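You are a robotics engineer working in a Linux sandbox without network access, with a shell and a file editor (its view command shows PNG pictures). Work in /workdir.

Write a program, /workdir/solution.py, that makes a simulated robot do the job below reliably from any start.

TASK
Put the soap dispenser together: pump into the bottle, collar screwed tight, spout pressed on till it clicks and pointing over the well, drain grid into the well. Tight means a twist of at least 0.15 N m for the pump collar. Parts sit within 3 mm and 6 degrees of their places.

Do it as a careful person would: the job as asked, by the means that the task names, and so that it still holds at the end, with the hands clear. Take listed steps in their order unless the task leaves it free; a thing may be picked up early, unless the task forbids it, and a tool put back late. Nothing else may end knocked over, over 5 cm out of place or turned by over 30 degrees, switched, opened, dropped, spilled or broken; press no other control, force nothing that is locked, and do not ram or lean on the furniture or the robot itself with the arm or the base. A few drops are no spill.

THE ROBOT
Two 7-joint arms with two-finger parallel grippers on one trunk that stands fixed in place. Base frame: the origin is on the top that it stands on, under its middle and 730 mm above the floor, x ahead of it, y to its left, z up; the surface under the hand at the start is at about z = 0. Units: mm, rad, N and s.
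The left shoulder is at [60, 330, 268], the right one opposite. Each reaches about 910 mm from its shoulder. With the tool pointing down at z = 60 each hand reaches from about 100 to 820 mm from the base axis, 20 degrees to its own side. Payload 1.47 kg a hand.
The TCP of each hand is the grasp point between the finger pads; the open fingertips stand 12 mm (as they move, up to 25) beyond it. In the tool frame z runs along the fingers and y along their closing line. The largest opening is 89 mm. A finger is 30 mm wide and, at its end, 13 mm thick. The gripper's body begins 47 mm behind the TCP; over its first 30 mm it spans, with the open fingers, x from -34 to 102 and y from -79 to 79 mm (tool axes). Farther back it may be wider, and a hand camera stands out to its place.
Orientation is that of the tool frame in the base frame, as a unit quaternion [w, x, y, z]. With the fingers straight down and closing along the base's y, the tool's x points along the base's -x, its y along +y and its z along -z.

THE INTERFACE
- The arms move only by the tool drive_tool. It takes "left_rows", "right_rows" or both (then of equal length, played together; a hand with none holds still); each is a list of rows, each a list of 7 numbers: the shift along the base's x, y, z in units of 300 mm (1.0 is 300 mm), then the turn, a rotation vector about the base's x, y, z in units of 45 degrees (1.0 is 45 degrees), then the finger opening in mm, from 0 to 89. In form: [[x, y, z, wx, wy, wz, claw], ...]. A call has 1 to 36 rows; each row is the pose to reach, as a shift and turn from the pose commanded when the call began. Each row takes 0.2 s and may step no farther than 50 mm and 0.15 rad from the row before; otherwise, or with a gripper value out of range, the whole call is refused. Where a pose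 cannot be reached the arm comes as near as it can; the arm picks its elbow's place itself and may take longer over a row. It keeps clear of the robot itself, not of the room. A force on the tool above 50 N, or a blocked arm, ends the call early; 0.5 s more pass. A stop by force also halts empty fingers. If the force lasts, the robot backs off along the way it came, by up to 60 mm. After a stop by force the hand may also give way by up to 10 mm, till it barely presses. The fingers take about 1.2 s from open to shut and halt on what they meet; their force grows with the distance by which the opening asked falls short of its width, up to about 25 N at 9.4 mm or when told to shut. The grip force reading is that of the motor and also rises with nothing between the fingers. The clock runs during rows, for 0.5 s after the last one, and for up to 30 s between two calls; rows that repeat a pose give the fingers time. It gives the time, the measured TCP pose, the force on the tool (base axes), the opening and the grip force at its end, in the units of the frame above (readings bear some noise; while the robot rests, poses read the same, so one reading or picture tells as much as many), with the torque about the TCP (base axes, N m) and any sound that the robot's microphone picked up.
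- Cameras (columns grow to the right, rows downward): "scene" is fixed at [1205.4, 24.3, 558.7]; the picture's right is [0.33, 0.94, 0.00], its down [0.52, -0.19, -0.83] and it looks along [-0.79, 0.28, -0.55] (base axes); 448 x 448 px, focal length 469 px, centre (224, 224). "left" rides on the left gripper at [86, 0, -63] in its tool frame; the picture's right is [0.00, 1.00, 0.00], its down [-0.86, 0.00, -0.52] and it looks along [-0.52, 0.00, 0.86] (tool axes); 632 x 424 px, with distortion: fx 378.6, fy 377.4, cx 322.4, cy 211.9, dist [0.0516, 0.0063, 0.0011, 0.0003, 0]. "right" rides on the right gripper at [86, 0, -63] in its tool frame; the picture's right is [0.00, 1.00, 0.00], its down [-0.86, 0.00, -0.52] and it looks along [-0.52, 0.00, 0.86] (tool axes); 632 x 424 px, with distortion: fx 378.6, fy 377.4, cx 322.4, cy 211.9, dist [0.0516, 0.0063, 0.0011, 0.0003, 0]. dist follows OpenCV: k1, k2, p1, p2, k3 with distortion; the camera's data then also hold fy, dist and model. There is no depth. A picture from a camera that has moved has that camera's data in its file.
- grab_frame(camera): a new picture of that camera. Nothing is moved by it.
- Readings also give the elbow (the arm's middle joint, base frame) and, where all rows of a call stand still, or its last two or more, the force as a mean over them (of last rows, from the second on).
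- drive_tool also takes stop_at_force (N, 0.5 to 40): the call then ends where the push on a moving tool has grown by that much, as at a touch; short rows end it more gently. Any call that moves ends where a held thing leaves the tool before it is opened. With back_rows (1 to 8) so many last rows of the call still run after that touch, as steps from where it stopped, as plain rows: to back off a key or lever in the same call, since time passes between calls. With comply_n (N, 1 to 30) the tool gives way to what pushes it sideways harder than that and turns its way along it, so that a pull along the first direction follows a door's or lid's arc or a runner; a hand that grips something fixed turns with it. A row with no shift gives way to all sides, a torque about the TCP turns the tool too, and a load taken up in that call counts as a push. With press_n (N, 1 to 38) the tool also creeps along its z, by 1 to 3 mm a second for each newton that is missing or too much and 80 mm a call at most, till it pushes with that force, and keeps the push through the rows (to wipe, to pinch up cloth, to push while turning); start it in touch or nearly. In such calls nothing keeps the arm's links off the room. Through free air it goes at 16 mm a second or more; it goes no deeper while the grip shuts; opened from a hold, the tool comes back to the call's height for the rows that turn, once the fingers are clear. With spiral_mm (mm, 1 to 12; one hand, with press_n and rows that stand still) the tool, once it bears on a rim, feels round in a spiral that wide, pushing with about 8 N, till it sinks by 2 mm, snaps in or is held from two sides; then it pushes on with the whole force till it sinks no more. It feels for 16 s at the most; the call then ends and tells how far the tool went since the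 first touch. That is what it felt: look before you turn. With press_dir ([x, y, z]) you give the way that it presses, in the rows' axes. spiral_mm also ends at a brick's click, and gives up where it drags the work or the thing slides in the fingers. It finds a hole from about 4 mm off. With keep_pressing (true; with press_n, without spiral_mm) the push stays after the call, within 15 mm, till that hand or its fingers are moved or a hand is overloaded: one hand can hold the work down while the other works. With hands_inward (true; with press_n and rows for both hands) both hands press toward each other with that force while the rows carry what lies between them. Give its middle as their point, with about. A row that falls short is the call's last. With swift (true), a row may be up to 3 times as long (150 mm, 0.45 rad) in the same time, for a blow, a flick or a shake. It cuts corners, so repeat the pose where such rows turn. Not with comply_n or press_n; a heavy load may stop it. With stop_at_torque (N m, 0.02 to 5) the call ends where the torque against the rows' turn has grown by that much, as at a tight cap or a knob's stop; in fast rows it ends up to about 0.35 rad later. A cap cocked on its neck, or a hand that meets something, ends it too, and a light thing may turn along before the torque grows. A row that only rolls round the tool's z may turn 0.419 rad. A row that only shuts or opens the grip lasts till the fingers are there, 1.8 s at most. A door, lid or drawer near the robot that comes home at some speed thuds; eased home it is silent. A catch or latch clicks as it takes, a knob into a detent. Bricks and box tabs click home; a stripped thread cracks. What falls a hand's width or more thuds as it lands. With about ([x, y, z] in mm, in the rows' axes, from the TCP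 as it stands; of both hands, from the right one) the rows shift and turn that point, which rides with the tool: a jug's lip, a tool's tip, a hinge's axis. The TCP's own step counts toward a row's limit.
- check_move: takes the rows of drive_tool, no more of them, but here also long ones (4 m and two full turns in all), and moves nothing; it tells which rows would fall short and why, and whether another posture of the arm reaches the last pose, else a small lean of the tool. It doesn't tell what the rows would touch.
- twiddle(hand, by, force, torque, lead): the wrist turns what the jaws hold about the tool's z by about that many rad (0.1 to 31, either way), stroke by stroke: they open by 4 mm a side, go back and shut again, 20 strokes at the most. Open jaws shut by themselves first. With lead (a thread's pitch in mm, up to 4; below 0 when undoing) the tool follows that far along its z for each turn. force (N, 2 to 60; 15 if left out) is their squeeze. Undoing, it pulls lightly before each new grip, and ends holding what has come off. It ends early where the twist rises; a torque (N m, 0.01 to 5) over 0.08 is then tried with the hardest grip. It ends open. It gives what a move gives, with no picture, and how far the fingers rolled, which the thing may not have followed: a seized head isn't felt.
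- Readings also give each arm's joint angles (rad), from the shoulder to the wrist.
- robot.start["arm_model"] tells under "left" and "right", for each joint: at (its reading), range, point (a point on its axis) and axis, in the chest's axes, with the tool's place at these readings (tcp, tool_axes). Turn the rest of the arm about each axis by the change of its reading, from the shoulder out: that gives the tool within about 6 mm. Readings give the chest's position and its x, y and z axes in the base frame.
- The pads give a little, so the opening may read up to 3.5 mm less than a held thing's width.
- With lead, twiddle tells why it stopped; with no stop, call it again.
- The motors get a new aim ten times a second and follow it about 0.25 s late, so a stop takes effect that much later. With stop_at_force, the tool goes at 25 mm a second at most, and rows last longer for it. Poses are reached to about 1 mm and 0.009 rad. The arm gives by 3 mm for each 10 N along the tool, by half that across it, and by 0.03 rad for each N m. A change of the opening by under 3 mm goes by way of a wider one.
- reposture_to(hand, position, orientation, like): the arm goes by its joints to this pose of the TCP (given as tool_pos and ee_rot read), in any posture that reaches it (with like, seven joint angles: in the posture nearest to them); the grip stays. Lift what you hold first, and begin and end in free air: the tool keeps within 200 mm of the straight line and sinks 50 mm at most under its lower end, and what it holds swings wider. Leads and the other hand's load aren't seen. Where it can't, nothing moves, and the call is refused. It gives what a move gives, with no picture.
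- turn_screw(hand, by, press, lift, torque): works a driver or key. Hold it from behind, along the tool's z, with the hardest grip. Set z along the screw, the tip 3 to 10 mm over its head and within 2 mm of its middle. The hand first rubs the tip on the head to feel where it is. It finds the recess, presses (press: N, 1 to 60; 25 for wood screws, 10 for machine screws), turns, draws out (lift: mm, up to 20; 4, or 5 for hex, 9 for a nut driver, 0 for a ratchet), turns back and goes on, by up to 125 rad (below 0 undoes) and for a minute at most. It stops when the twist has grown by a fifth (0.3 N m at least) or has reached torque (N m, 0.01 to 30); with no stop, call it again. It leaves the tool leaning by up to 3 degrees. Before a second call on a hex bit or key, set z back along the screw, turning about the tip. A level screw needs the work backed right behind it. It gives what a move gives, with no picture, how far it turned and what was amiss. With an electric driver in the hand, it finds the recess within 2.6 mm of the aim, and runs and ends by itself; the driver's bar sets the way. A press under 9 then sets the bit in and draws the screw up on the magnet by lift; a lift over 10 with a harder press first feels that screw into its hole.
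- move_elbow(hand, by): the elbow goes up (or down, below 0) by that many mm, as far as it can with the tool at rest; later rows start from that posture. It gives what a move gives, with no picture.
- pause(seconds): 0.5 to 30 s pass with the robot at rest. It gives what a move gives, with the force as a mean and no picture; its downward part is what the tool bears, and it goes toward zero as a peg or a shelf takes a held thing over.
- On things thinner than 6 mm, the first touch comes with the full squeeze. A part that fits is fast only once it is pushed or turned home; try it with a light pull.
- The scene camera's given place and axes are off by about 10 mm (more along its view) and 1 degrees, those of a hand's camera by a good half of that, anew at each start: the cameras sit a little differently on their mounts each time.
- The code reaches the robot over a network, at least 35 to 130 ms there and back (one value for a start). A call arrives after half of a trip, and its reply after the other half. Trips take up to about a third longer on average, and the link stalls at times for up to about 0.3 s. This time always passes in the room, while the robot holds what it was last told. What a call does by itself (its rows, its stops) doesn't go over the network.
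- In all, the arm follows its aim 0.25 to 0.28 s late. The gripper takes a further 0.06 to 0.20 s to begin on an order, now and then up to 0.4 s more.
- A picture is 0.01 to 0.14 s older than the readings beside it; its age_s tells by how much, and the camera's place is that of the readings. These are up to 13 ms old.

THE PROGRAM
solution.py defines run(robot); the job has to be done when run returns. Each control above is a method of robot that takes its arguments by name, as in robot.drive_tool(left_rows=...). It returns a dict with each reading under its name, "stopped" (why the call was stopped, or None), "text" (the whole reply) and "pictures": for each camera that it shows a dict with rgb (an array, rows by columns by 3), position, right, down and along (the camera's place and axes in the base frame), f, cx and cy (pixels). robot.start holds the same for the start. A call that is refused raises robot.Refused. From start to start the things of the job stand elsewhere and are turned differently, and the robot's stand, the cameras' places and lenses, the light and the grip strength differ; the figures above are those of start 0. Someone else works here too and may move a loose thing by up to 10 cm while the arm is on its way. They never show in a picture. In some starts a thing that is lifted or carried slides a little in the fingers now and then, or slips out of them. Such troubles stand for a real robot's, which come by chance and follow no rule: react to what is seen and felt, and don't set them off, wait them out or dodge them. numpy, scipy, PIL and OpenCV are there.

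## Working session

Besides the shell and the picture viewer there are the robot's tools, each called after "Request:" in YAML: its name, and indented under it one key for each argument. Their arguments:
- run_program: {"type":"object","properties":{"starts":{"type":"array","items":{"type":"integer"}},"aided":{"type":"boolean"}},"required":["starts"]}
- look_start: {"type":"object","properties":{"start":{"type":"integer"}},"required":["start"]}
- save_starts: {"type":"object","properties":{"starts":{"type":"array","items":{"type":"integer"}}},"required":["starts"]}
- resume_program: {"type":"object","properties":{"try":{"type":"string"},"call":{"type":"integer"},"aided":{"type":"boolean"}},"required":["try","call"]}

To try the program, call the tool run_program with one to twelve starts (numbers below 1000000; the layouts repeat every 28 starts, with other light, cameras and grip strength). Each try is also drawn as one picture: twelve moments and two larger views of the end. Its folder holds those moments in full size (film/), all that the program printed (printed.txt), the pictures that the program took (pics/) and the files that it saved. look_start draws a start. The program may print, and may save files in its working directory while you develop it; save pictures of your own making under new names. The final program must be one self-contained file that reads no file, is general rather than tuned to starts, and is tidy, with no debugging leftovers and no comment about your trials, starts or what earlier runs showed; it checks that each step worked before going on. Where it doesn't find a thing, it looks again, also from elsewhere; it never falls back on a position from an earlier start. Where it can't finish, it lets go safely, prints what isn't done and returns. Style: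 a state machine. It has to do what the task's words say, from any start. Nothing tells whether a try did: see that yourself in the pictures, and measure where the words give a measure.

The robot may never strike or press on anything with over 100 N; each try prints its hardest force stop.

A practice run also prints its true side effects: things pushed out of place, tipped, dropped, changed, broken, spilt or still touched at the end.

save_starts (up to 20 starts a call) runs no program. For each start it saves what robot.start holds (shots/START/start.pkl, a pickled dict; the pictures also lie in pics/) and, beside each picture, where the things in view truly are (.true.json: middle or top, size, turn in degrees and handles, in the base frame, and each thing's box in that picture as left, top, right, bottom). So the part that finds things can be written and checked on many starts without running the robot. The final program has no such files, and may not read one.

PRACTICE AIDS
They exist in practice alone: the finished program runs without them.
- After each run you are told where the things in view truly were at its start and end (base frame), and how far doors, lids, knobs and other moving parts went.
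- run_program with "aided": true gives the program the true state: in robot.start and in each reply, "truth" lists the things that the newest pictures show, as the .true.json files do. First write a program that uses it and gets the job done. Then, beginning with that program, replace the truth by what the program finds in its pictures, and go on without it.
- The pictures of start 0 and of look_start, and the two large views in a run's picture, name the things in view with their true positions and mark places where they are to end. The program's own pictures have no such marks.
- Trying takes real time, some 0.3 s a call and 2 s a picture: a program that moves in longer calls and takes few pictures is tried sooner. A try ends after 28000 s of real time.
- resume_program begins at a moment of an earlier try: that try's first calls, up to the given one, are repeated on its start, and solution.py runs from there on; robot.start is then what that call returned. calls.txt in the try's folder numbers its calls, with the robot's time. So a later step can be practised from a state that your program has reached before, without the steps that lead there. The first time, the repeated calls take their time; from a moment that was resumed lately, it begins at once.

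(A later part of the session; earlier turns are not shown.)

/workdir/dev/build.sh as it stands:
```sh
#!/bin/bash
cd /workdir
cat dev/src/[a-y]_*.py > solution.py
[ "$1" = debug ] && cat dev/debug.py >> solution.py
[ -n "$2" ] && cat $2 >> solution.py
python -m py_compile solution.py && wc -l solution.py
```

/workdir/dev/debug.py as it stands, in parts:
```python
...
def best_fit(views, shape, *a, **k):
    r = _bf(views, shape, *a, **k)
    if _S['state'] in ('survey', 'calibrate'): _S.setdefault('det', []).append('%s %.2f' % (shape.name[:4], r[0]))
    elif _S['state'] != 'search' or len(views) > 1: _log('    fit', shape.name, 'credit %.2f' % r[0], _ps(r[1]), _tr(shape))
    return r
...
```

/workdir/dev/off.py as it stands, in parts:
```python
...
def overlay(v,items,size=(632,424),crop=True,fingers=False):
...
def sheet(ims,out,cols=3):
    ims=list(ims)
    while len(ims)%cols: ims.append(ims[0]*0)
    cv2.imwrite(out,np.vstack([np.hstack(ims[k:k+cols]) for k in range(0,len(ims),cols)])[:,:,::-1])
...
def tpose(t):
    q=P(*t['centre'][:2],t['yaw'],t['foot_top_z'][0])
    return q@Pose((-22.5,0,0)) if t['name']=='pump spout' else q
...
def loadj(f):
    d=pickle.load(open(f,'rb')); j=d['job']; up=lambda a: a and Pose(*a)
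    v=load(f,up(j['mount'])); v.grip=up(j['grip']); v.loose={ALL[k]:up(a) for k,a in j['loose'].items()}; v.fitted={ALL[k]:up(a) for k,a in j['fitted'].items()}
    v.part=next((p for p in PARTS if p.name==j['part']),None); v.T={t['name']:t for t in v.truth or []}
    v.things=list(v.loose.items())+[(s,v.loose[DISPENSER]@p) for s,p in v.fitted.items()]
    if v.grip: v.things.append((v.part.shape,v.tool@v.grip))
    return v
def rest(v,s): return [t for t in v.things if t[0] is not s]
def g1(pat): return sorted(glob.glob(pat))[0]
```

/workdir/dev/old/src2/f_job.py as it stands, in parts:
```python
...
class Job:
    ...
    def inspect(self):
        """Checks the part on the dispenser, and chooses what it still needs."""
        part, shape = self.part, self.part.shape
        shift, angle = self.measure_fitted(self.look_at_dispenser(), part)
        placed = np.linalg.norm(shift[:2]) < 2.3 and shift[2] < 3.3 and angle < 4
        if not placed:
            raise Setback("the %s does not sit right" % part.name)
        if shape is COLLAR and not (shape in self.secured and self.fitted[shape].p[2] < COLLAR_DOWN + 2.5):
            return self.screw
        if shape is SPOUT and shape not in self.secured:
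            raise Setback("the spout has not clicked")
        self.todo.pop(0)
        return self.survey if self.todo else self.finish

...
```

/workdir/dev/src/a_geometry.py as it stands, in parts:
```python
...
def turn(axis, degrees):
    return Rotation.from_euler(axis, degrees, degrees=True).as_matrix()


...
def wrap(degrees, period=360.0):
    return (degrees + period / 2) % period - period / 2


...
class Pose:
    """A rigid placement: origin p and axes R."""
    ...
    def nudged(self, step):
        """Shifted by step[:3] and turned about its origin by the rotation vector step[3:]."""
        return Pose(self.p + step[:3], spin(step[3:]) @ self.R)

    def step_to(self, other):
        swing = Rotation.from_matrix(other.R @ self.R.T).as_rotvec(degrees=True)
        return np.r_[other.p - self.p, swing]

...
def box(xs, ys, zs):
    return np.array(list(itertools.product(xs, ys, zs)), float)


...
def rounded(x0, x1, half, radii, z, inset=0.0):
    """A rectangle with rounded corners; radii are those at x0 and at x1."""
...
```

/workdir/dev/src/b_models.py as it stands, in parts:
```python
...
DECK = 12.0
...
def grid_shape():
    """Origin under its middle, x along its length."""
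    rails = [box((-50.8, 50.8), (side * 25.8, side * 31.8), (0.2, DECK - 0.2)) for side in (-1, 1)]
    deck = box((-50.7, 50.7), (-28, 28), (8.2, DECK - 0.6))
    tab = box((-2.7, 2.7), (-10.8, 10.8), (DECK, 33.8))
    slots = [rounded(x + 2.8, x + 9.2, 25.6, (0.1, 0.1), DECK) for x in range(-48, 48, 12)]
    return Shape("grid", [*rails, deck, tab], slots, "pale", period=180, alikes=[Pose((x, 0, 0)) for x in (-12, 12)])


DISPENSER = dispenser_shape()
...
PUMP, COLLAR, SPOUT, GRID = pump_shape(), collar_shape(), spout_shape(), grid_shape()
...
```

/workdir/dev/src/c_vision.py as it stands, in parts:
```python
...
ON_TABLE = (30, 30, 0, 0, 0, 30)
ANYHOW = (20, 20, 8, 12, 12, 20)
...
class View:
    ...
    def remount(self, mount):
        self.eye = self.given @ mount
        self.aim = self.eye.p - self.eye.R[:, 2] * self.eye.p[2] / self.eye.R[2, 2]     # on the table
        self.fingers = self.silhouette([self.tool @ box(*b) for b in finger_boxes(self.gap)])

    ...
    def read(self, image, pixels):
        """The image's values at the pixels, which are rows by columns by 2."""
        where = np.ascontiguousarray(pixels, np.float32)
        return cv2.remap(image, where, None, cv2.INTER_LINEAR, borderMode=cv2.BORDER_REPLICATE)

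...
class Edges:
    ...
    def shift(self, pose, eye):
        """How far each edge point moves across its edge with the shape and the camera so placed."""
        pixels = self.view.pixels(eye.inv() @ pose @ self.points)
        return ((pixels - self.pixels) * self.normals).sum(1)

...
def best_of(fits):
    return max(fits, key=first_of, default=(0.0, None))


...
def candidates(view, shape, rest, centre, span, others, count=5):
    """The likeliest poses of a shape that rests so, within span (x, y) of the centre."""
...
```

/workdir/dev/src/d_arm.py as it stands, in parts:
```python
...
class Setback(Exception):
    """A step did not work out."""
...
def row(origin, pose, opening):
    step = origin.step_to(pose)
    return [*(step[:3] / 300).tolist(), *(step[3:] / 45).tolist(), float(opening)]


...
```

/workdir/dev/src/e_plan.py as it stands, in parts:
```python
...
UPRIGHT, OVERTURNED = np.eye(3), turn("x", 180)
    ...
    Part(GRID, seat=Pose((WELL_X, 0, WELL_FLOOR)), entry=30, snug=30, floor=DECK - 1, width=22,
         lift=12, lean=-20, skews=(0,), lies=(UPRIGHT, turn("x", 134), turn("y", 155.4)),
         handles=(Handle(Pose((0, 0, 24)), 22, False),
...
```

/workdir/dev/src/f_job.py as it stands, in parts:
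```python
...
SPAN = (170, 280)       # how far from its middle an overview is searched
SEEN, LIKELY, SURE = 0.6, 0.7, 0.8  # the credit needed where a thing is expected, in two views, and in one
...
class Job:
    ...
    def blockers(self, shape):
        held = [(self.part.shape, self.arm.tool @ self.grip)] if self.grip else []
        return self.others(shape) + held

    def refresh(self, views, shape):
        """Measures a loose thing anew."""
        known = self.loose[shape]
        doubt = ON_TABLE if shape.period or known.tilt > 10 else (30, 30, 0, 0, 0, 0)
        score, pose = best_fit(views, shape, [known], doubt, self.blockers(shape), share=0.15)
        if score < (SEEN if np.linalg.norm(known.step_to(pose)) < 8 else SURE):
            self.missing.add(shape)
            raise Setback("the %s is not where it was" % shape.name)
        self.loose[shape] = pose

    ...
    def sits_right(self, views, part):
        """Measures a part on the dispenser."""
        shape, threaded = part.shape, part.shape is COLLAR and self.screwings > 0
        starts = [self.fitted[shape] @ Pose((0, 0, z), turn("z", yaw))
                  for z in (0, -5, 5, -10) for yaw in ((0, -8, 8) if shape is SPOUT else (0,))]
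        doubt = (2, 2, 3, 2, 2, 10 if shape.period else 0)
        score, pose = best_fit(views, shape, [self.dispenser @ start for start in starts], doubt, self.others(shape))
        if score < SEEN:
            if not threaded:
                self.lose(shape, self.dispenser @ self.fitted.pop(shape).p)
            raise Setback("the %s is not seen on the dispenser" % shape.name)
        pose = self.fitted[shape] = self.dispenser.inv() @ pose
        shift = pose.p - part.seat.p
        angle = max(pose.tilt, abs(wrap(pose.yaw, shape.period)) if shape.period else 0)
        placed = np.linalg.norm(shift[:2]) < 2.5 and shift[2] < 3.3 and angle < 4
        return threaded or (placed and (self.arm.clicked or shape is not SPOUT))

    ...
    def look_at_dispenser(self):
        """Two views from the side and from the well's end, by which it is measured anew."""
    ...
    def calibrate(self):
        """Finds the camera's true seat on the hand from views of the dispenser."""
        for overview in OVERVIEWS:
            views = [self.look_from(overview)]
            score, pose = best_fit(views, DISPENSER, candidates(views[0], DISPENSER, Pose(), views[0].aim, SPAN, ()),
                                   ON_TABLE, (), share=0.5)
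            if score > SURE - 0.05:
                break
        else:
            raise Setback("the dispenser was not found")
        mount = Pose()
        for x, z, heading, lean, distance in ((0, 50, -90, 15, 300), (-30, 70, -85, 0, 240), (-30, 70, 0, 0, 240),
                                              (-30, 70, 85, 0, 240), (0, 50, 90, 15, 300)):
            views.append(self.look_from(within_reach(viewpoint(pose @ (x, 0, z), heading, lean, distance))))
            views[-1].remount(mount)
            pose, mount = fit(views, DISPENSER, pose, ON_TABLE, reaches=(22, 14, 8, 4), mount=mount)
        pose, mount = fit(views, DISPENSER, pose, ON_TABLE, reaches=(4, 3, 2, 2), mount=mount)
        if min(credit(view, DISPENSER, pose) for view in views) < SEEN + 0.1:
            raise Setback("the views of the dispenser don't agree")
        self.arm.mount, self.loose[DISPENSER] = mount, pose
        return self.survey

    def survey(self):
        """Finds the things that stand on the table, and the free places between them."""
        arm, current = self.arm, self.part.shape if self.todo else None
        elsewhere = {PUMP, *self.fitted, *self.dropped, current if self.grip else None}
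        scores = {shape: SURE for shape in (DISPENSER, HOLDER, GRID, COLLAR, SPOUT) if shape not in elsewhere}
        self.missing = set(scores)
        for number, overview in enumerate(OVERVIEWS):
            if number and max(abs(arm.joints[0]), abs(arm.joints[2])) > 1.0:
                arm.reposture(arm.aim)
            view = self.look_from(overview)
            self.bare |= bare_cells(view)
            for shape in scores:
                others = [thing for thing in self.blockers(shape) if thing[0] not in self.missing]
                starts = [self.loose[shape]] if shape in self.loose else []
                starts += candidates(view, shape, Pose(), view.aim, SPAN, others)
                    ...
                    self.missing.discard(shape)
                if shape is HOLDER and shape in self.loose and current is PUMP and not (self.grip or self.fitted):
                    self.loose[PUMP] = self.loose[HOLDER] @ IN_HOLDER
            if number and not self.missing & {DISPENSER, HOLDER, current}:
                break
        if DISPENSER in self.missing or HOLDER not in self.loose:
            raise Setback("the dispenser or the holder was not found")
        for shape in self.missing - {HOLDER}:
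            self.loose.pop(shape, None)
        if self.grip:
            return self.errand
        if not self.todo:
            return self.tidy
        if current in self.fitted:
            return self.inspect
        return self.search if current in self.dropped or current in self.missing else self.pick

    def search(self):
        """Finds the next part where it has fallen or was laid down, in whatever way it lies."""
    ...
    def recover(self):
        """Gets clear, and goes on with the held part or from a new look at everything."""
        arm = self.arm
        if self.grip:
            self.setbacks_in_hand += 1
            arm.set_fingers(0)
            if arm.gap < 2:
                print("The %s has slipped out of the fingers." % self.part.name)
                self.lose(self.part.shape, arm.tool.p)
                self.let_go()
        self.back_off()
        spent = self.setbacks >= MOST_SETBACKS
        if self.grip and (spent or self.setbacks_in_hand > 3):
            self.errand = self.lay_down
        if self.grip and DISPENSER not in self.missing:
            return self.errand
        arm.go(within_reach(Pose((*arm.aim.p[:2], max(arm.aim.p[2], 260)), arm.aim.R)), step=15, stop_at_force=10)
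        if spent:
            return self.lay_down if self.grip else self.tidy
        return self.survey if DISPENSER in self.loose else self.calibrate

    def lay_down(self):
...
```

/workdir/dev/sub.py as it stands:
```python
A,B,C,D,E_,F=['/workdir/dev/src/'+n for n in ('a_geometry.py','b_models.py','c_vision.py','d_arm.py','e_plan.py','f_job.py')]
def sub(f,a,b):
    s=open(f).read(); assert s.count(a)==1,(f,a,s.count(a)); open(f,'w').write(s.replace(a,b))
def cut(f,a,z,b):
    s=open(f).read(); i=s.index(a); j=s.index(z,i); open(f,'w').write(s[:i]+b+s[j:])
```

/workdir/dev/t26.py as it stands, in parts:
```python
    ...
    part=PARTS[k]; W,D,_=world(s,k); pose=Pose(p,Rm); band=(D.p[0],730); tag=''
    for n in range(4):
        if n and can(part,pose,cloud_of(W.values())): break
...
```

```bash
cd /workdir; grep -E "^==|dispenser" runs/022_start12/log.txt | tail -22 | cut -c1-150; echo; python - <<'EOF'
import re,glob
import numpy as np
rows=[]
for f in sorted(glob.glob('/workdir/runs/02[1-6]_start*/log.txt')):
    st=''
    for l in open(f):
        if l.startswith('=='): st=l.split()[1]+' '+l.split()[2]
        m=re.search(r'(found|fit) dispenser (?:credit ([\d.]+) )?\[\s*([-\d.]+)\s+([-\d.]+).*?yaw ([-\d.]+).*TRUE \[\s*([-\d.]+)\s+([-\d.]+)\s*\].*yaw ([-\d.]+)',l)
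        if m:
            k,c,x,y,a,X,Y,A=m.groups(); d=np.hypot(float(x)-float(X),float(y)-float(Y)); da=(float(a)-float(A)+180)%360-180
            rows.append((f[14:26],st,k,c,round(d,1),round(da,1)))
print(len(rows))
for r in rows:
    if r[4]>2.0 or abs(r[5])>1.1: print(r)
EOF
```

```text
== pick spout real 470
== carry spout real 498
== align spout real 509
    fit dispenser credit 0.98 [594.53 317.29   0.  ] yaw 77.9 tilt 0.0  TRUE [595. 317.] z[0.0, 105.0] yaw 78.0 tilt 0
    fit dispenser credit 0.94 [594.67 317.31   0.  ] yaw 77.7 tilt 0.0  TRUE [595. 317.] z[0.0, 105.0] yaw 78.0 tilt 0
== insert spout real 516
== release spout real 541
== inspect spout real 543
    fit dispenser credit 0.98 [594.34 317.53   0.  ] yaw 77.7 tilt 0.0  TRUE [595. 317.] z[0.0, 105.0] yaw 78.0 tilt 0
== survey grid real 558
    found dispenser [597.2  317.06   0.  ] yaw 77.7 tilt 0.0  TRUE [595. 317.] z[0.0, 105.0] yaw 78.0 tilt 0
== pick grid real 573
== carry grid real 597
== align grid real 606
    fit dispenser credit 0.62 [593.94 317.49   0.  ] yaw 77.6 tilt 0.0  TRUE [595. 317.] z[0.0, 105.0] yaw 78.0 tilt 0
    fit dispenser credit 0.96 [594.76 316.37   0.  ] yaw 78.1 tilt 0.0  TRUE [595. 317.] z[0.0, 105.0] yaw 78.0 tilt 0
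    fit dispenser credit 0.84 [594.35 316.54   0.  ] yaw 77.8 tilt 0.0  TRUE [595. 317.] z[0.0, 105.0] yaw 78.0 tilt 0
== insert grid real 702
== release grid real 726
== inspect grid real 728
    fit dispenser credit 0.95 [594.5  317.42   0.  ] yaw 77.7 tilt 0.0  TRUE [595. 317.] z[0.0, 105.0] yaw 78.0 tilt 0
== finish  real 743

677
('021_start3/l', 'align grid', 'fit', '0.68', np.float64(2.6), -1.7)
('022_start12/', 'inspect collar', 'fit', '0.67', np.float64(2.1), 0.9)
('022_start12/', 'survey grid', 'found', None, np.float64(2.2), -0.3)
('022_start13/', 'align grid', 'fit', '0.88', np.float64(2.1), -0.1)
('022_start15/', 'align grid', 'fit', '0.92', np.float64(2.1), 0.1)
('022_start16/', 'align collar', 'fit', '0.20', np.float64(2.2), 1.2)
('022_start16/', 'align collar', 'fit', '0.20', np.float64(1.0), -1.5)
('022_start20/', 'align grid', 'fit', '0.59', np.float64(1.8), -2.1)
('022_start22/', 'align grid', 'fit', '0.81', np.float64(2.0), -1.4)
('024_start24/', 'survey collar', 'found', None, np.float64(3.2), 0.4)
('025_start7/l', 'survey collar', 'found', None, np.float64(4.0), 1.1)
('025_start7/l', 'survey real', 'found', None, np.float64(5.8), -0.9)
('026_start24/', 'survey collar', 'found', None, np.float64(2.2), 0.3)
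('026_start24/', 'survey collar', 'found', None, np.float64(2.6), 0.8)
('026_start24/', 'survey collar', 'found', None, np.float64(2.7), 0.2)
('026_start24/', 'survey spout', 'found', None, np.float64(2.6), 0.2)
('026_start24/', 'survey spout', 'found', None, np.float64(2.5), 0.1)
('026_start24/', 'survey grid', 'found', None, np.float64(2.6), 0.1)
('026_start24/', 'survey grid', 'found', None, np.float64(2.6), 0.1)
('026_start24/', 'survey grid', 'found', None, np.float64(2.5), 0.1)
```

```bash
cd /workdir; grep -h "^    mount" runs/02[1-6]_start*/log.txt | cut -c1-190 | paste <(ls -d runs/02[1-6]_start*/ | while read d; do grep -q "^    mount" $d/log.txt && echo $d; done) - | sed 's/runs\///; s/  */ /g; s/z\[0.0, 105.0\]//; s/tilt 0.0//; s/tilt 0//'; grep -h "SETBACK" runs/02[1-6]_start*/log.txt | sort | uniq -c | sort -rn
```

```text
021_start0/	 mount ['disp 0.78'] [-1.79 -3.64 -4.3 0.53 0.36 -0.47] [609.04 322.71 0. ] yaw 79.2  TRUE [609. 323.]  yaw 79.0 
021_start1/	 mount ['disp 0.84'] [ 0.37 -1.21 -4. -0.31 -0.29 0.84] [612.73 335.7 0. ] yaw 98.4  TRUE [613. 336.]  yaw 98.0 
021_start10/	 mount ['disp 0.90'] [-2.07 0.7 0.8 0.03 -0.01 0.35] [590.52 335. 0. ] yaw 92.6  TRUE [591. 335.]  yaw 92.0 
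021_start11/	 mount ['disp 0.97'] [ 0.8 7.14 0.06 -0.36 -0.14 0.1 ] [585.72 344.14 0. ] yaw 90.9  TRUE [586. 343.]  yaw 91.0 
021_start3/	 mount ['disp 0.78'] [ 2.64 1.68 7.77 0.5 -0.27 0.65] [622.96 347.88 0. ] yaw 87.7  TRUE [623. 348.]  yaw 88.0 
021_start6/	 mount ['disp 0.96'] [ 0.56 1.26 0.77 0.6 0.04 -0.53] [626.21 284.05 0. ] yaw 89.7  TRUE [626. 284.]  yaw 90.0 
021_start8/	 mount ['disp 0.78'] [ 0.24 -5.93 -3.65 0.09 0.34 0.33] [578.73 277.47 0. ] yaw 89.7  TRUE [579. 277.]  yaw 90.0 
021_start9/	 mount ['disp 0.74', 'disp 0.82'] [-2.85 -3.06 10.43 0.93 0.1 -0.12] [608.58 315.27 0. ] yaw 87.0  TRUE [609. 315.]  yaw 87.0 
022_start12/	 mount ['disp 0.82'] [-1.28 -4.12 0.19 -0.43 0.56 -0.15] [590.89 317.21 0. ] yaw 83.3  TRUE [591. 317.]  yaw 83.0 
022_start13/	 mount ['disp 0.82'] [ 3.64 2.43 0.56 -0.55 -0.36 -0.07] [597.4 263.5 0. ] yaw 98.5  TRUE [598. 264.]  yaw 99.0 
022_start14/	 mount ['disp 0.93'] [ 1.92 2.4 3.54 -0.23 -0.07 0.11] [615.77 282.28 0. ] yaw 84.6  TRUE [616. 282.]  yaw 85.0 
022_start15/	 mount ['disp 0.91'] [1.45 0.99 6.67 0.46 0.24 0.38] [615.2 281.19 0. ] yaw 93.3  TRUE [615. 282.]  yaw 93.0 
022_start16/	 mount ['disp 0.90'] [-1.17 -5.82 9.1 -0.25 0.4 -0.33] [594.45 274.63 0. ] yaw 81.9  TRUE [595. 274.]  yaw 82.0 
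022_start17/	 mount ['disp 1.00'] [ 3.96 -0.02 1.91 -0.8 0.03 0.37] [591.37 353.37 0. ] yaw 89.4  TRUE [592. 353.]  yaw 89.0 
022_start18/	 mount ['disp 0.84'] [ 3.81 -4.09 -4.38 0.49 -0.07 -0.02] [589.98 351.1 0. ] yaw 85.9  TRUE [590. 351.]  yaw 85.0 
022_start19/	 mount ['disp 0.99'] [ 0.4 -1.74 -0.33 -0.36 -0.19 -0.02] [602.91 280.46 0. ] yaw 85.2  TRUE [603. 281.]  yaw 85.0 
022_start20/	 mount ['disp 0.83'] [-4.55 -0.35 2.14 -0.23 0.21 -0.24] [616.57 355.73 0. ] yaw 88.7  TRUE [617. 356.]  yaw 89.0 
022_start21/	 mount ['disp 0.65', 'disp 0.79'] [ 2.83 -8.84 -8.1 -0.41 -0.31 0.72] [596.98 345.02 0. ] yaw 94.3  TRUE [597. 344.]  yaw 94.0 
022_start22/	 mount ['disp 0.55', 'disp 0.74', 'disp 0.61', 'disp 0.00', 'disp 0.76'] [ 3.46 -3.63 -6.45 0.02 -0.15 0.05] [602.16 319.79 0. ] yaw 90.8  TRUE [602. 319.]  yaw
022_start23/	 mount ['disp 0.91'] [ 5.76 4.08 7.42 0.08 -0.25 0.53] [594.61 331.21 0. ] yaw 94.7  TRUE [595. 330.]  yaw 95.0 
024_start24/	 mount ['disp 0.97'] [-0.94 -1.85 -0.13 -0.58 -0.34 -0.18] [614.75 323.28 0. ] yaw 93.4  TRUE [616. 324.]  yaw 93.0 
024_start25/	 mount ['disp 0.58', 'disp 0.62', 'disp 0.74', 'disp 0.00', 'disp 0.62', 'disp 0.91'] [-1.6 0.86 -6.09 -0.39 -0.32 -0.02] [591.19 347.16 0. ] yaw 82.8  TRUE [591. 348.] z[0.
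024_start26/	 mount ['disp 0.88'] [-3.41 -0.56 3. 0.51 -0.26 -0.38] [609.36 344.34 0. ] yaw 94.6  TRUE [610. 344.]  yaw 95.0 
024_start27/	 mount ['disp 0.80'] [ 2.36 0.47 7.43 0.28 -0.46 -1.07] [596.67 259.72 0. ] yaw 87.5  TRUE [597. 260.]  yaw 87.0 
025_start2/	 mount ['disp 0.78'] [ -5.61 0.79 -10.56 0.54 0.17 0.25] [606.86 306.97 0. ] yaw 86.3  TRUE [607. 307.]  yaw 86.0 
025_start7/	 mount ['disp 0.55', 'disp 0.47', 'disp 0.56', 'disp 0.00', 'disp 0.84'] [-7.35 0.57 -8.27 0.11 -0.1 -0.57] [591.98 282.94 0. ] yaw 94.2  TRUE [591. 283.]  yaw
026_start24/	 mount ['disp 0.99'] [-1.1 -1.5 -0.08 -0.54 -0.27 -0.07] [614.86 323.18 0. ] yaw 93.3  TRUE [616. 324.]  yaw 93.0 
026_start26/	 mount ['disp 0.91'] [-3.79 -0.58 3. 0.53 -0.19 -0.39] [609.31 344.37 0. ] yaw 94.6  TRUE [610. 344.]  yaw 95.0 
026_start27/	 mount ['disp 0.82'] [ 2.4 0.08 7.46 0.22 -0.46 -1.18] [596.84 259.71 0. ] yaw 87.6  TRUE [597. 260.]  yaw 87.0 
026_start3/	 mount ['disp 0.81'] [ 2.73 1.21 8.33 0.4 -0.3 0.46] [623.06 347.95 0. ] yaw 87.8  TRUE [623. 348.]  yaw 88.0 
     40 !! SETBACK the pump was drawn aside to be taken
     33 !! SETBACK there is no room to lay the collar down
     25 !! SETBACK the collar was drawn aside to be taken
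     24 !! SETBACK forced drop
     15 !! SETBACK the dispenser is not where it was
      9 !! SETBACK the collar was laid down to be taken anew
      7 !! SETBACK the collar did not go home
      6 !! SETBACK the spout was laid down to be taken anew
      6 !! SETBACK the grid is not where it was
      5 !! SETBACK the spout was not found
      5 !! SETBACK the grid was laid down to be taken anew
      5 !! SETBACK the collar is not where it was
      5 !! SETBACK the arm was stopped: the held thing left the tool
      4 !! SETBACK there is no room to take the spout
      4 !! SETBACK the pump was laid down to be taken anew
      4 !! SETBACK the arm was stopped: the force on the tool changed by as much as was asked
      4 !! SETBACK the arm was stopped: out of reach
      3 !! SETBACK the pump was not found
      2 !! SETBACK the spout is not where it was
      2 !! SETBACK the spout is not seen on the dispenser
      2 !! SETBACK the grid does not sit right
      2 !! SETBACK forced room
      1 !! SETBACK the spout does not sit right
      1 !! SETBACK the grid was drawn aside to be taken
      1 !! SETBACK the grid stopped 7 mm short
      1 !! SETBACK room had to be made for taking the spout
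      1 !! SETBACK room had to be made for taking the collar
```

```bash
cd /workdir; cat > dev/t28.py <<'EOF'
exec(open('dev/off.py').read())
for d in sorted(glob.glob('runs/02[1-5]_start*')):
    for f in sorted(glob.glob(d+'/v0[1-4]_pump_calibrate.pkl'))[:4 if d[-7:] in ('start25','_start7','start22') else 1]:
        v=loadj(f); v.remount(Pose()); T=v.T.get('soap dispenser')
        c=candidates(v,DISPENSER,Pose(),v.aim,SPAN,())
        s0,p0=best_fit([v],DISPENSER,c,ON_TABLE,(),share=0.5)
        s1,p1=best_fit([v],DISPENSER,c,(30,30,10,1,1,30),(),share=0.5)
        if p1 is None: print(f[5:20],'none'); continue
        e=lambda p: (np.r_[p.p[:2]-T['centre'][:2],wrap(p.yaw-T['yaw'])]).round(1) if T else None
        print(f[5:22],'%.2f %.2f'%(s0,s1),e(p0),e(p1),'z %.1f tilt %.1f'%(p1.p[2],p1.tilt),flush=True)
EOF
timeout 570 python dev/t28.py
```

```text
021_start0/v01_pu 0.78 1.00 [-6.9  1.3  0.2] [-8.7  0.7 -0.2] z -2.9 tilt 0.7
021_start1/v01_pu 0.84 0.99 [ 1.3 -1.4  1.5] [ 0.3 -2.9  1.3] z -3.8 tilt 0.4
021_start10/v01_p 0.90 0.84 [-0.1 -2.9  0.9] [ 0.3 -2.9  1.2] z 1.2 tilt 0.2
021_start11/v01_p 0.97 1.00 [ 9.7  1.1 -0.2] [ 9.1  0.5 -0.1] z -1.8 tilt 0.4
021_start3/v01_pu 0.78 0.89 [-2.2 -2.4 -0.2] [-1.5 -2.7  0.3] z 3.7 tilt 1.5
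021_start6/v01_pu 0.96 1.00 [-3.5  0.3 -0.7] [-3.2  1.5 -0.8] z 2.3 tilt 0.9
021_start8/v01_pu 0.78 0.93 [-6.4  2.6  0. ] [-9.7  2.5 -0.3] z -6.8 tilt 1.5
021_start9/v01_pu 0.74 0.86 [-11.6  -6.9  -1.7] [-9.6 -6.8 -0.2] z 7.1 tilt 2.2
022_start12/v01_p 0.82 0.83 [-1.8  3.1  0.4] [-2.   3.2  0.2] z -0.6 tilt 0.5
022_start13/v01_p 0.82 0.83 [ 4.9  0.8 -0.5] [ 4.7  0.4 -0.6] z -1.3 tilt 0.0
022_start14/v01_p 0.93 1.00 [ 3.4  0.7 -0.3] [ 4.2  1.6 -0.2] z 2.7 tilt 0.4
022_start15/v01_p 0.91 0.95 [-2.2 -2.1  1.1] [-1.9 -1.7  1.1] z 2.0 tilt 0.8
022_start16/v01_p 0.90 0.97 [-7.6 -2.8 -0. ] [-4.9  2.2  0.1] z 6.9 tilt 1.0
022_start17/v01_p 1.00 1.00 [4.9 4.1 0.5] [5.3 4.  0.7] z 0.4 tilt 0.5
022_start18/v01_p 0.84 0.97 [-6.8  3.7  0.6] [-8.5  3.1  0.5] z -2.4 tilt 0.9
022_start19/v01_p 0.99 1.00 [ 0.2 -1.5  0.1] [-0.1 -1.9  0.3] z -0.8 tilt 0.7
022_start20/v01_p 0.83 0.90 [ 0.3 -3.8 -0.8] [ 0.9 -3.5 -0.7] z 2.0 tilt 0.1
022_start21/v01_p 0.65 0.97 [-3.9  3.4  0.4] [-7.1  0.7  1. ] z -7.2 tilt 0.3
022_start22/v01_p 0.55 0.97 [-1.   5.3 -0.5] [-4.3  3.3 -0.1] z -5.4 tilt 0.2
022_start22/v02_p 0.74 0.87 [-2.6  1.6 -0.5] [-4.5  3.5 -0.2] z -5.8 tilt 0.2
022_start22/v03_p 0.61 0.96 [-1.7  3.1  1.3] [-3.9  3.3 -0.1] z -6.8 tilt 0.2
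022_start22/v04 none
022_start23/v01_p 0.91 0.95 [2.2 2.2 0.2] [3.2 2.1 0.6] z 2.9 tilt 1.2
024_start24/v01_p 0.97 0.99 [ 1.  -3.5 -0.2] [ 1.6 -2.8 -0. ] z 2.0 tilt 0.3
024_start25/v01_p 0.58 1.00 [ 4.8 -2.4  0.1] [ 2.6 -4.2 -0.2] z -5.8 tilt 0.4
024_start25/v02_p 0.62 0.87 [  4.2 -10.    0.1] [ 2.  -8.6  0.4] z -6.8 tilt 1.9
024_start25/v03_p 0.74 0.97 [ 3.4 -9.1 -0.2] [ 2.5 -4.2 -0.1] z -7.1 tilt 0.3
024_start25/v04 none
024_start26/v01_p 0.88 0.95 [-5.4 -5.9 -0.8] [-5.6 -7.4 -0.4] z -0.4 tilt 1.4
024_start27/v01_p 0.80 0.96 [-4.9 -6.1 -1.9] [-3.3 -1.  -0.8] z 6.8 tilt 0.8
025_start2/v01_pu 0.78 0.98 [ 0.8 -0.4  0.5] [-4.9 -4.8  0.5] z -10.1 tilt 0.7
025_start7/v01_pu 0.55 0.77 [ 0.  -8.3 -0.3] [-1.5 -8.2 -0.1] z -8.3 tilt 0.6
025_start7/v02_pu 0.47 0.72 [  6.9 -13.9   0.1] [  2.6 -11.9   0.5] z -6.7 tilt 1.5
025_start7/v03_pu 0.56 0.92 [ 4.3 -5.7  1. ] [ 0.9 -7.5 -0.4] z -9.5 tilt 0.5
025_start7/v04_ none
```

```bash
cd /workdir; cat > dev/t29.py <<'EOF'
exec(open('dev/off.py').read())
num=lambda f:int(f.split('/v')[1].split('_')[0])
rng=np.random.default_rng(0); R=[]
AL=[Pose(R=turn('z',a)) for a in (-2.5,2.5)]+[Pose((0,y,0)) for y in (-4,4)]
t0=time.time()
for d in sorted(glob.glob('runs/022_start*')):
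    fs=sorted(glob.glob(d+'/v*_inspect.pkl'),key=num)
    for a,b in list(zip(fs[::2],fs[1::2]))[1::2]:
        vs=[loadj(a),loadj(b)]; v=vs[0]; T={**vs[0].T,**vs[1].T}['soap dispenser']; true=tpose(T)
        others=[(s,true@p) for s,p in v.fitted.items()]
        for k in range(2):
            start=true.nudged(np.r_[rng.uniform(-5,5,2),0,0,0,rng.uniform(-4,4)]); row=[]
            for al in ((),AL):
                DISPENSER.alikes=al; t=time.time()
                s,p=best_fit(vs,DISPENSER,[start],ON_TABLE,[(s,start@p) for s,p in v.fitted.items()],share=0.15)
                row+=[s,np.linalg.norm((p@(38,0,0)-true@(38,0,0))[:2]),abs(wrap(p.yaw-true.yaw)),time.time()-t]
            R.append(row)
            if max(row[1],row[5])>1.8: print(a[5:30],np.round(row,2),flush=True)
R=np.array(R); print(len(R),R.mean(0),(R[:,1]>1.8).mean(),(R[:,5]>1.8).mean())
EOF
timeout 570 python dev/t29.py
```

```text
022_start12/v21_collar_in [0.63 2.48 1.62 0.65 0.71 0.28 0.55 1.09]
022_start12/v32_spout_ins [0.62 2.42 1.97 0.6  0.91 0.56 0.03 1.11]
022_start16/v83_spout_ins [0.6  3.33 2.66 0.58 0.6  3.33 2.66 1.03]
022_start19/v32_spout_ins [0.66 2.33 1.37 0.56 0.72 0.08 0.77 1.13]
022_start20/v21_collar_in [0.67 3.82 2.59 0.56 0.67 3.82 2.59 1.03]
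022_start22/v36_spout_ins [0.6  4.02 1.85 0.59 0.65 0.94 0.99 1.06]
50 [0.89 1.01 0.45 0.51 0.9  0.82 0.36 0.98] 0.12 0.04
```

```bash
cd /workdir; python - <<'EOF'
s=open('dev/t29.py').read()
i=s.index("            for al in ((),AL):"); j=s.index("            R.append(row)")
s=s[:i]+'''            oth=[(s,start@p) for s,p in v.fitted.items()]
            for al in (0,1):
                t=time.time()
                if not al: s,p=best_fit(vs,DISPENSER,[start],ON_TABLE,oth,share=0.15)
                elif s<0.85:
                    s,p=best_of([(s,p),best_fit(vs,DISPENSER,[start.nudged(np.r_[x,y,0,0,0,w]) for x,y,w in box((-4,4),(-4,4),(-3,3))],ON_TABLE,oth,share=0.15)])
                row+=[s,np.linalg.norm((p@(38,0,0)-true@(38,0,0))[:2]),abs(wrap(p.yaw-true.yaw)),time.time()-t]
'''+s[j:]
s=s.replace("range(2)","range(4)").replace("if max(row[1],row[5])>1.8","if max(row[1],row[5])>1.8 or row[4]<0.85")
open('dev/t29.py','w').write(s)
EOF
timeout 570 python dev/t29.py
```

```text
022_start12/v21_collar_in [0.63 2.48 1.62 0.44 0.9  0.65 0.22 1.28]
022_start12/v21_collar_in [0.64 2.42 1.59 0.36 0.89 0.64 0.21 1.39]
022_start15/v32_spout_ins [0.71 3.31 1.83 0.6  0.95 0.84 0.15 1.45]
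022_start16/v72_collar_in [0.64 2.51 1.98 0.56 0.88 0.64 0.19 1.12]
022_start16/v72_collar_in [0.63 2.45 1.96 0.39 0.87 0.64 0.19 1.13]
022_start17/v21_collar_in [0.72 2.14 1.78 0.6  0.94 0.53 0.11 1.42]
022_start19/v21_collar_in [0.67 3.02 1.72 0.4  0.97 1.07 0.18 1.17]
022_start19/v32_spout_ins [0.69 2.01 1.19 0.44 0.93 0.31 0.21 1.15]
022_start20/v21_collar_in [0.84 0.69 0.17 0.43 0.84 0.69 0.17 1.52]
022_start20/v21_collar_in [0.85 0.68 0.17 0.58 0.85 0.68 0.17 1.87]
022_start20/v21_collar_in [0.65 3.66 2.51 0.66 0.85 0.71 0.17 1.7 ]
022_start21/v22_collar_in [0.62 3.13 1.9  0.47 0.95 0.89 0.08 1.14]
022_start21/v22_collar_in [0.64 3.22 1.94 0.47 0.95 0.88 0.08 1.28]
022_start22/v36_spout_ins [0.6  3.55 1.64 0.63 0.91 0.42 0.34 1.61]
100 [0.89 0.96 0.44 0.45 0.93 0.7  0.24 0.21] 0.12 0.0
```

```bash
cd /workdir; cat > /tmp/ch10.py <<'EOF'
exec(open('/workdir/dev/sub.py').read())
sub(F,'''        score, pose = best_fit(views, shape, [known], doubt, self.blockers(shape), share=0.15)
''','''        score, pose = best_fit(views, shape, [known], doubt, self.blockers(shape), share=0.15)
        if score < SURE + 0.05:
            starts = [known.nudged(np.r_[x, y, 0, 0, 0, yaw]) for x, y, yaw in box((-4, 4), (-4, 4), (-3, 3))]
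            score, pose = best_of([(score, pose), best_fit(views, shape, starts, doubt, self.blockers(shape), 0.15)])
''')
cut(F,'''            score, pose = best_fit(views, DISPENSER, candidates(views[0]''','''        for x, z, heading, lean, distance in''','''            starts = candidates(views[0], DISPENSER, Pose(), views[0].aim, SPAN, ())
            score, pose = best_fit(views, DISPENSER, starts, (30, 30, 10, 1, 1, 30), (), share=0.5)
            if score > LIKELY:
                break
        else:
            raise Setback("the dispenser was not found")
        pose, mount = Pose(pose.p * (1, 1, 0), turn("z", pose.yaw)), Pose()
''')
sub(F,'''        self.missing = set(scores)
''','''        measured = None if DISPENSER in self.missing else self.dispenser
        self.missing = set(scores)
''')
sub(F,'''            self.loose.pop(shape, None)
        if self.grip:
''','''            self.loose.pop(shape, None)
        if measured and np.linalg.norm(measured.step_to(self.dispenser)) < 7:
            self.loose[DISPENSER] = measured
        elif current not in self.fitted:
            self.look_at_dispenser()
        if self.grip:
''')
sub(F,'''        return self.survey if DISPENSER in self.loose else self.calibrate
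''','''        if DISPENSER not in self.loose:
            return self.calibrate
        self.missing.add(DISPENSER)
        return self.survey
''')
sub(F,"np.linalg.norm(shift[:2]) < 2.5 and","np.linalg.norm(shift[:2]) < 2.3 and")
sub(B,'''    slots = [rounded(x + 2.8, x + 9.2, 25.6, (0.1, 0.1), DECK) for x in range(-48, 48, 12)]''','''    slots = [rounded(x + 2.8, x + 9.2, 25.6, (0.1, 0.1), z) for x in range(-48, 48, 12) for z in (7.9, DECK)]''')
sub(E_,'''lies=(UPRIGHT, turn("x", 134), turn("y", 155.4)),''','''lies=(UPRIGHT, turn("x", 134), turn("y", 155.4), OVERTURNED),''')
EOF
python /tmp/ch10.py; cat > /tmp/v.py <<'EOF'
exec(open('dev/off.py').read())
ims=[]
for ns,p0 in (((70,71),Pose((738,382,33.8),turn('z',85)@OVERTURNED)),((97,98),Pose((661,546.8,31.88),turn('z',121.5)@turn('y',155.4))),((104,105),Pose((634,594,0),turn('z',119)))):
    vs=[loadj(g1('runs/026_start3/v%d_*'%n)) for n in ns]
    for doubt in (ON_TABLE,ANYHOW):
        s,p=best_fit(vs,GRID,[p0],doubt,rest(vs[0],GRID)); print(s,p.p,p.yaw,p.tilt)
        if doubt is ON_TABLE: ims+=[overlay(v,[(GRID,p,rest(v,GRID))]) for v in vs]
sheet(ims,'dev/o.png',2)
EOF
timeout 200 python /tmp/v.py
```

```text
0.6001166222642889 [737.53 382.65  33.8 ] 85.48260287090422 179.99999914622634
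0.9143614132842213 [738.1  381.85  35.4 ] 85.63356850926283 178.87043748195396
0.34550679938314877 [666.88 538.07  26.88] -58.86973926087383 155.4
0.3896312428690483 [666.6  538.35  26.44] -58.58947200612469 156.6098845477293
0.7850989505965786 [633.15 593.78   0.  ] 119.27389849011702 0.0
0.8040572430623771 [633.3  593.82   0.2 ] 119.2963971204025 0.4726216965155219
```

View /workdir/dev/o.png

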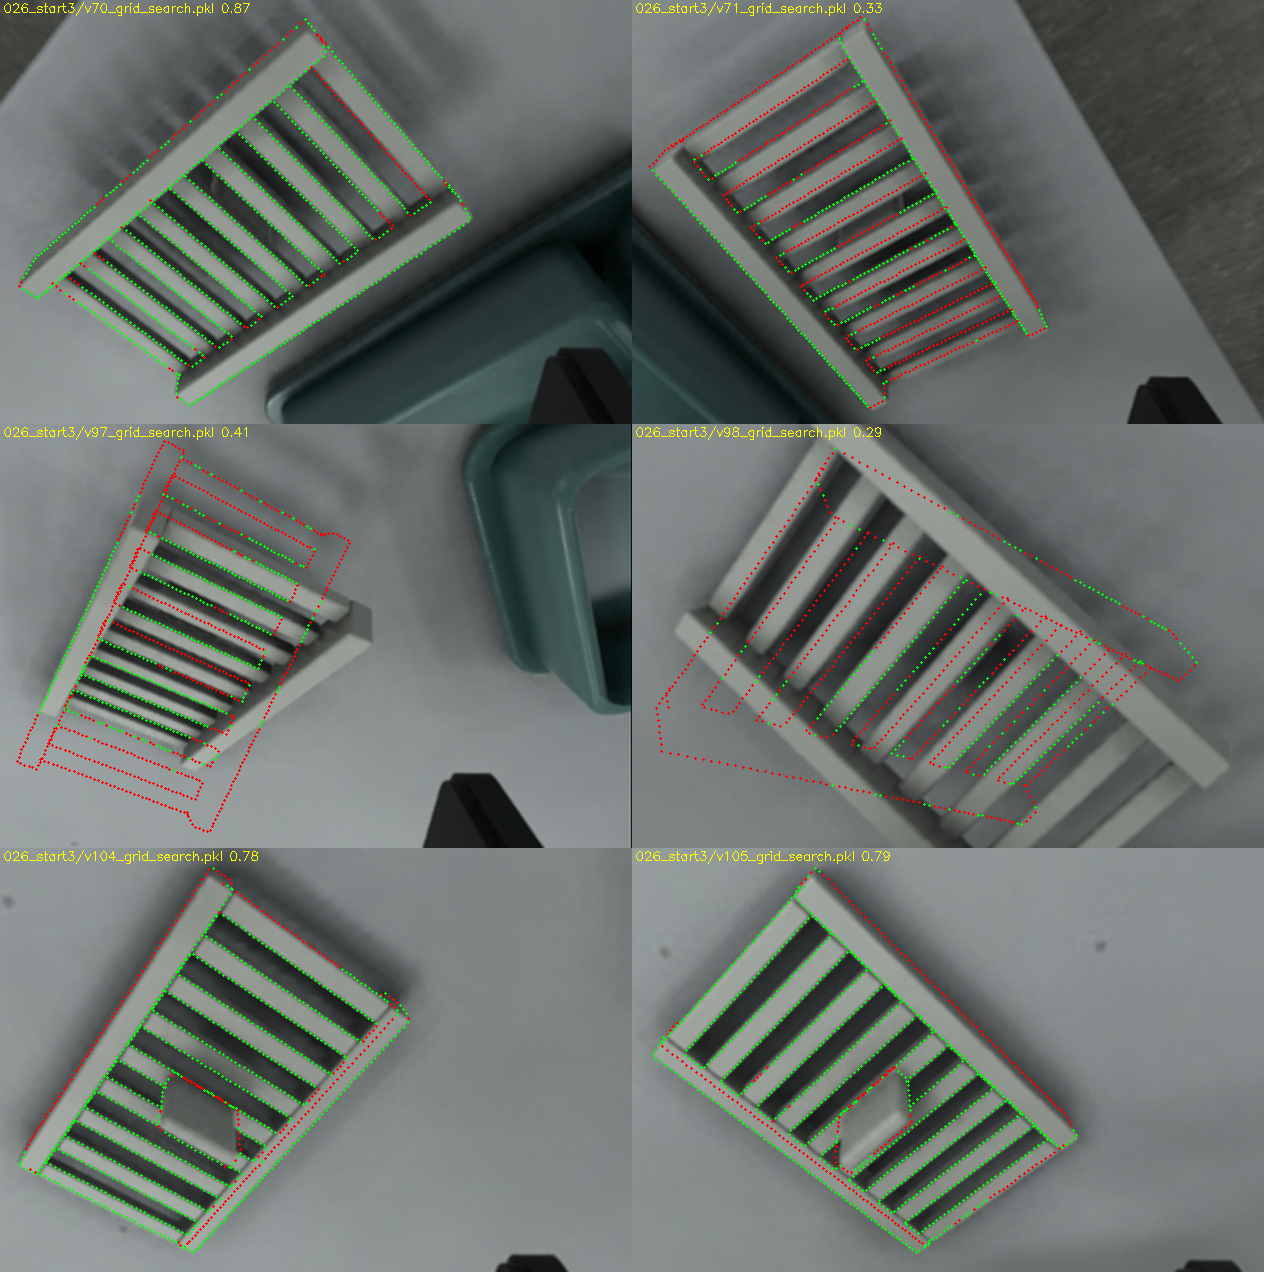

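```bash
cd /workdir; dev/build.sh debug
```

```text
1714 solution.py
```

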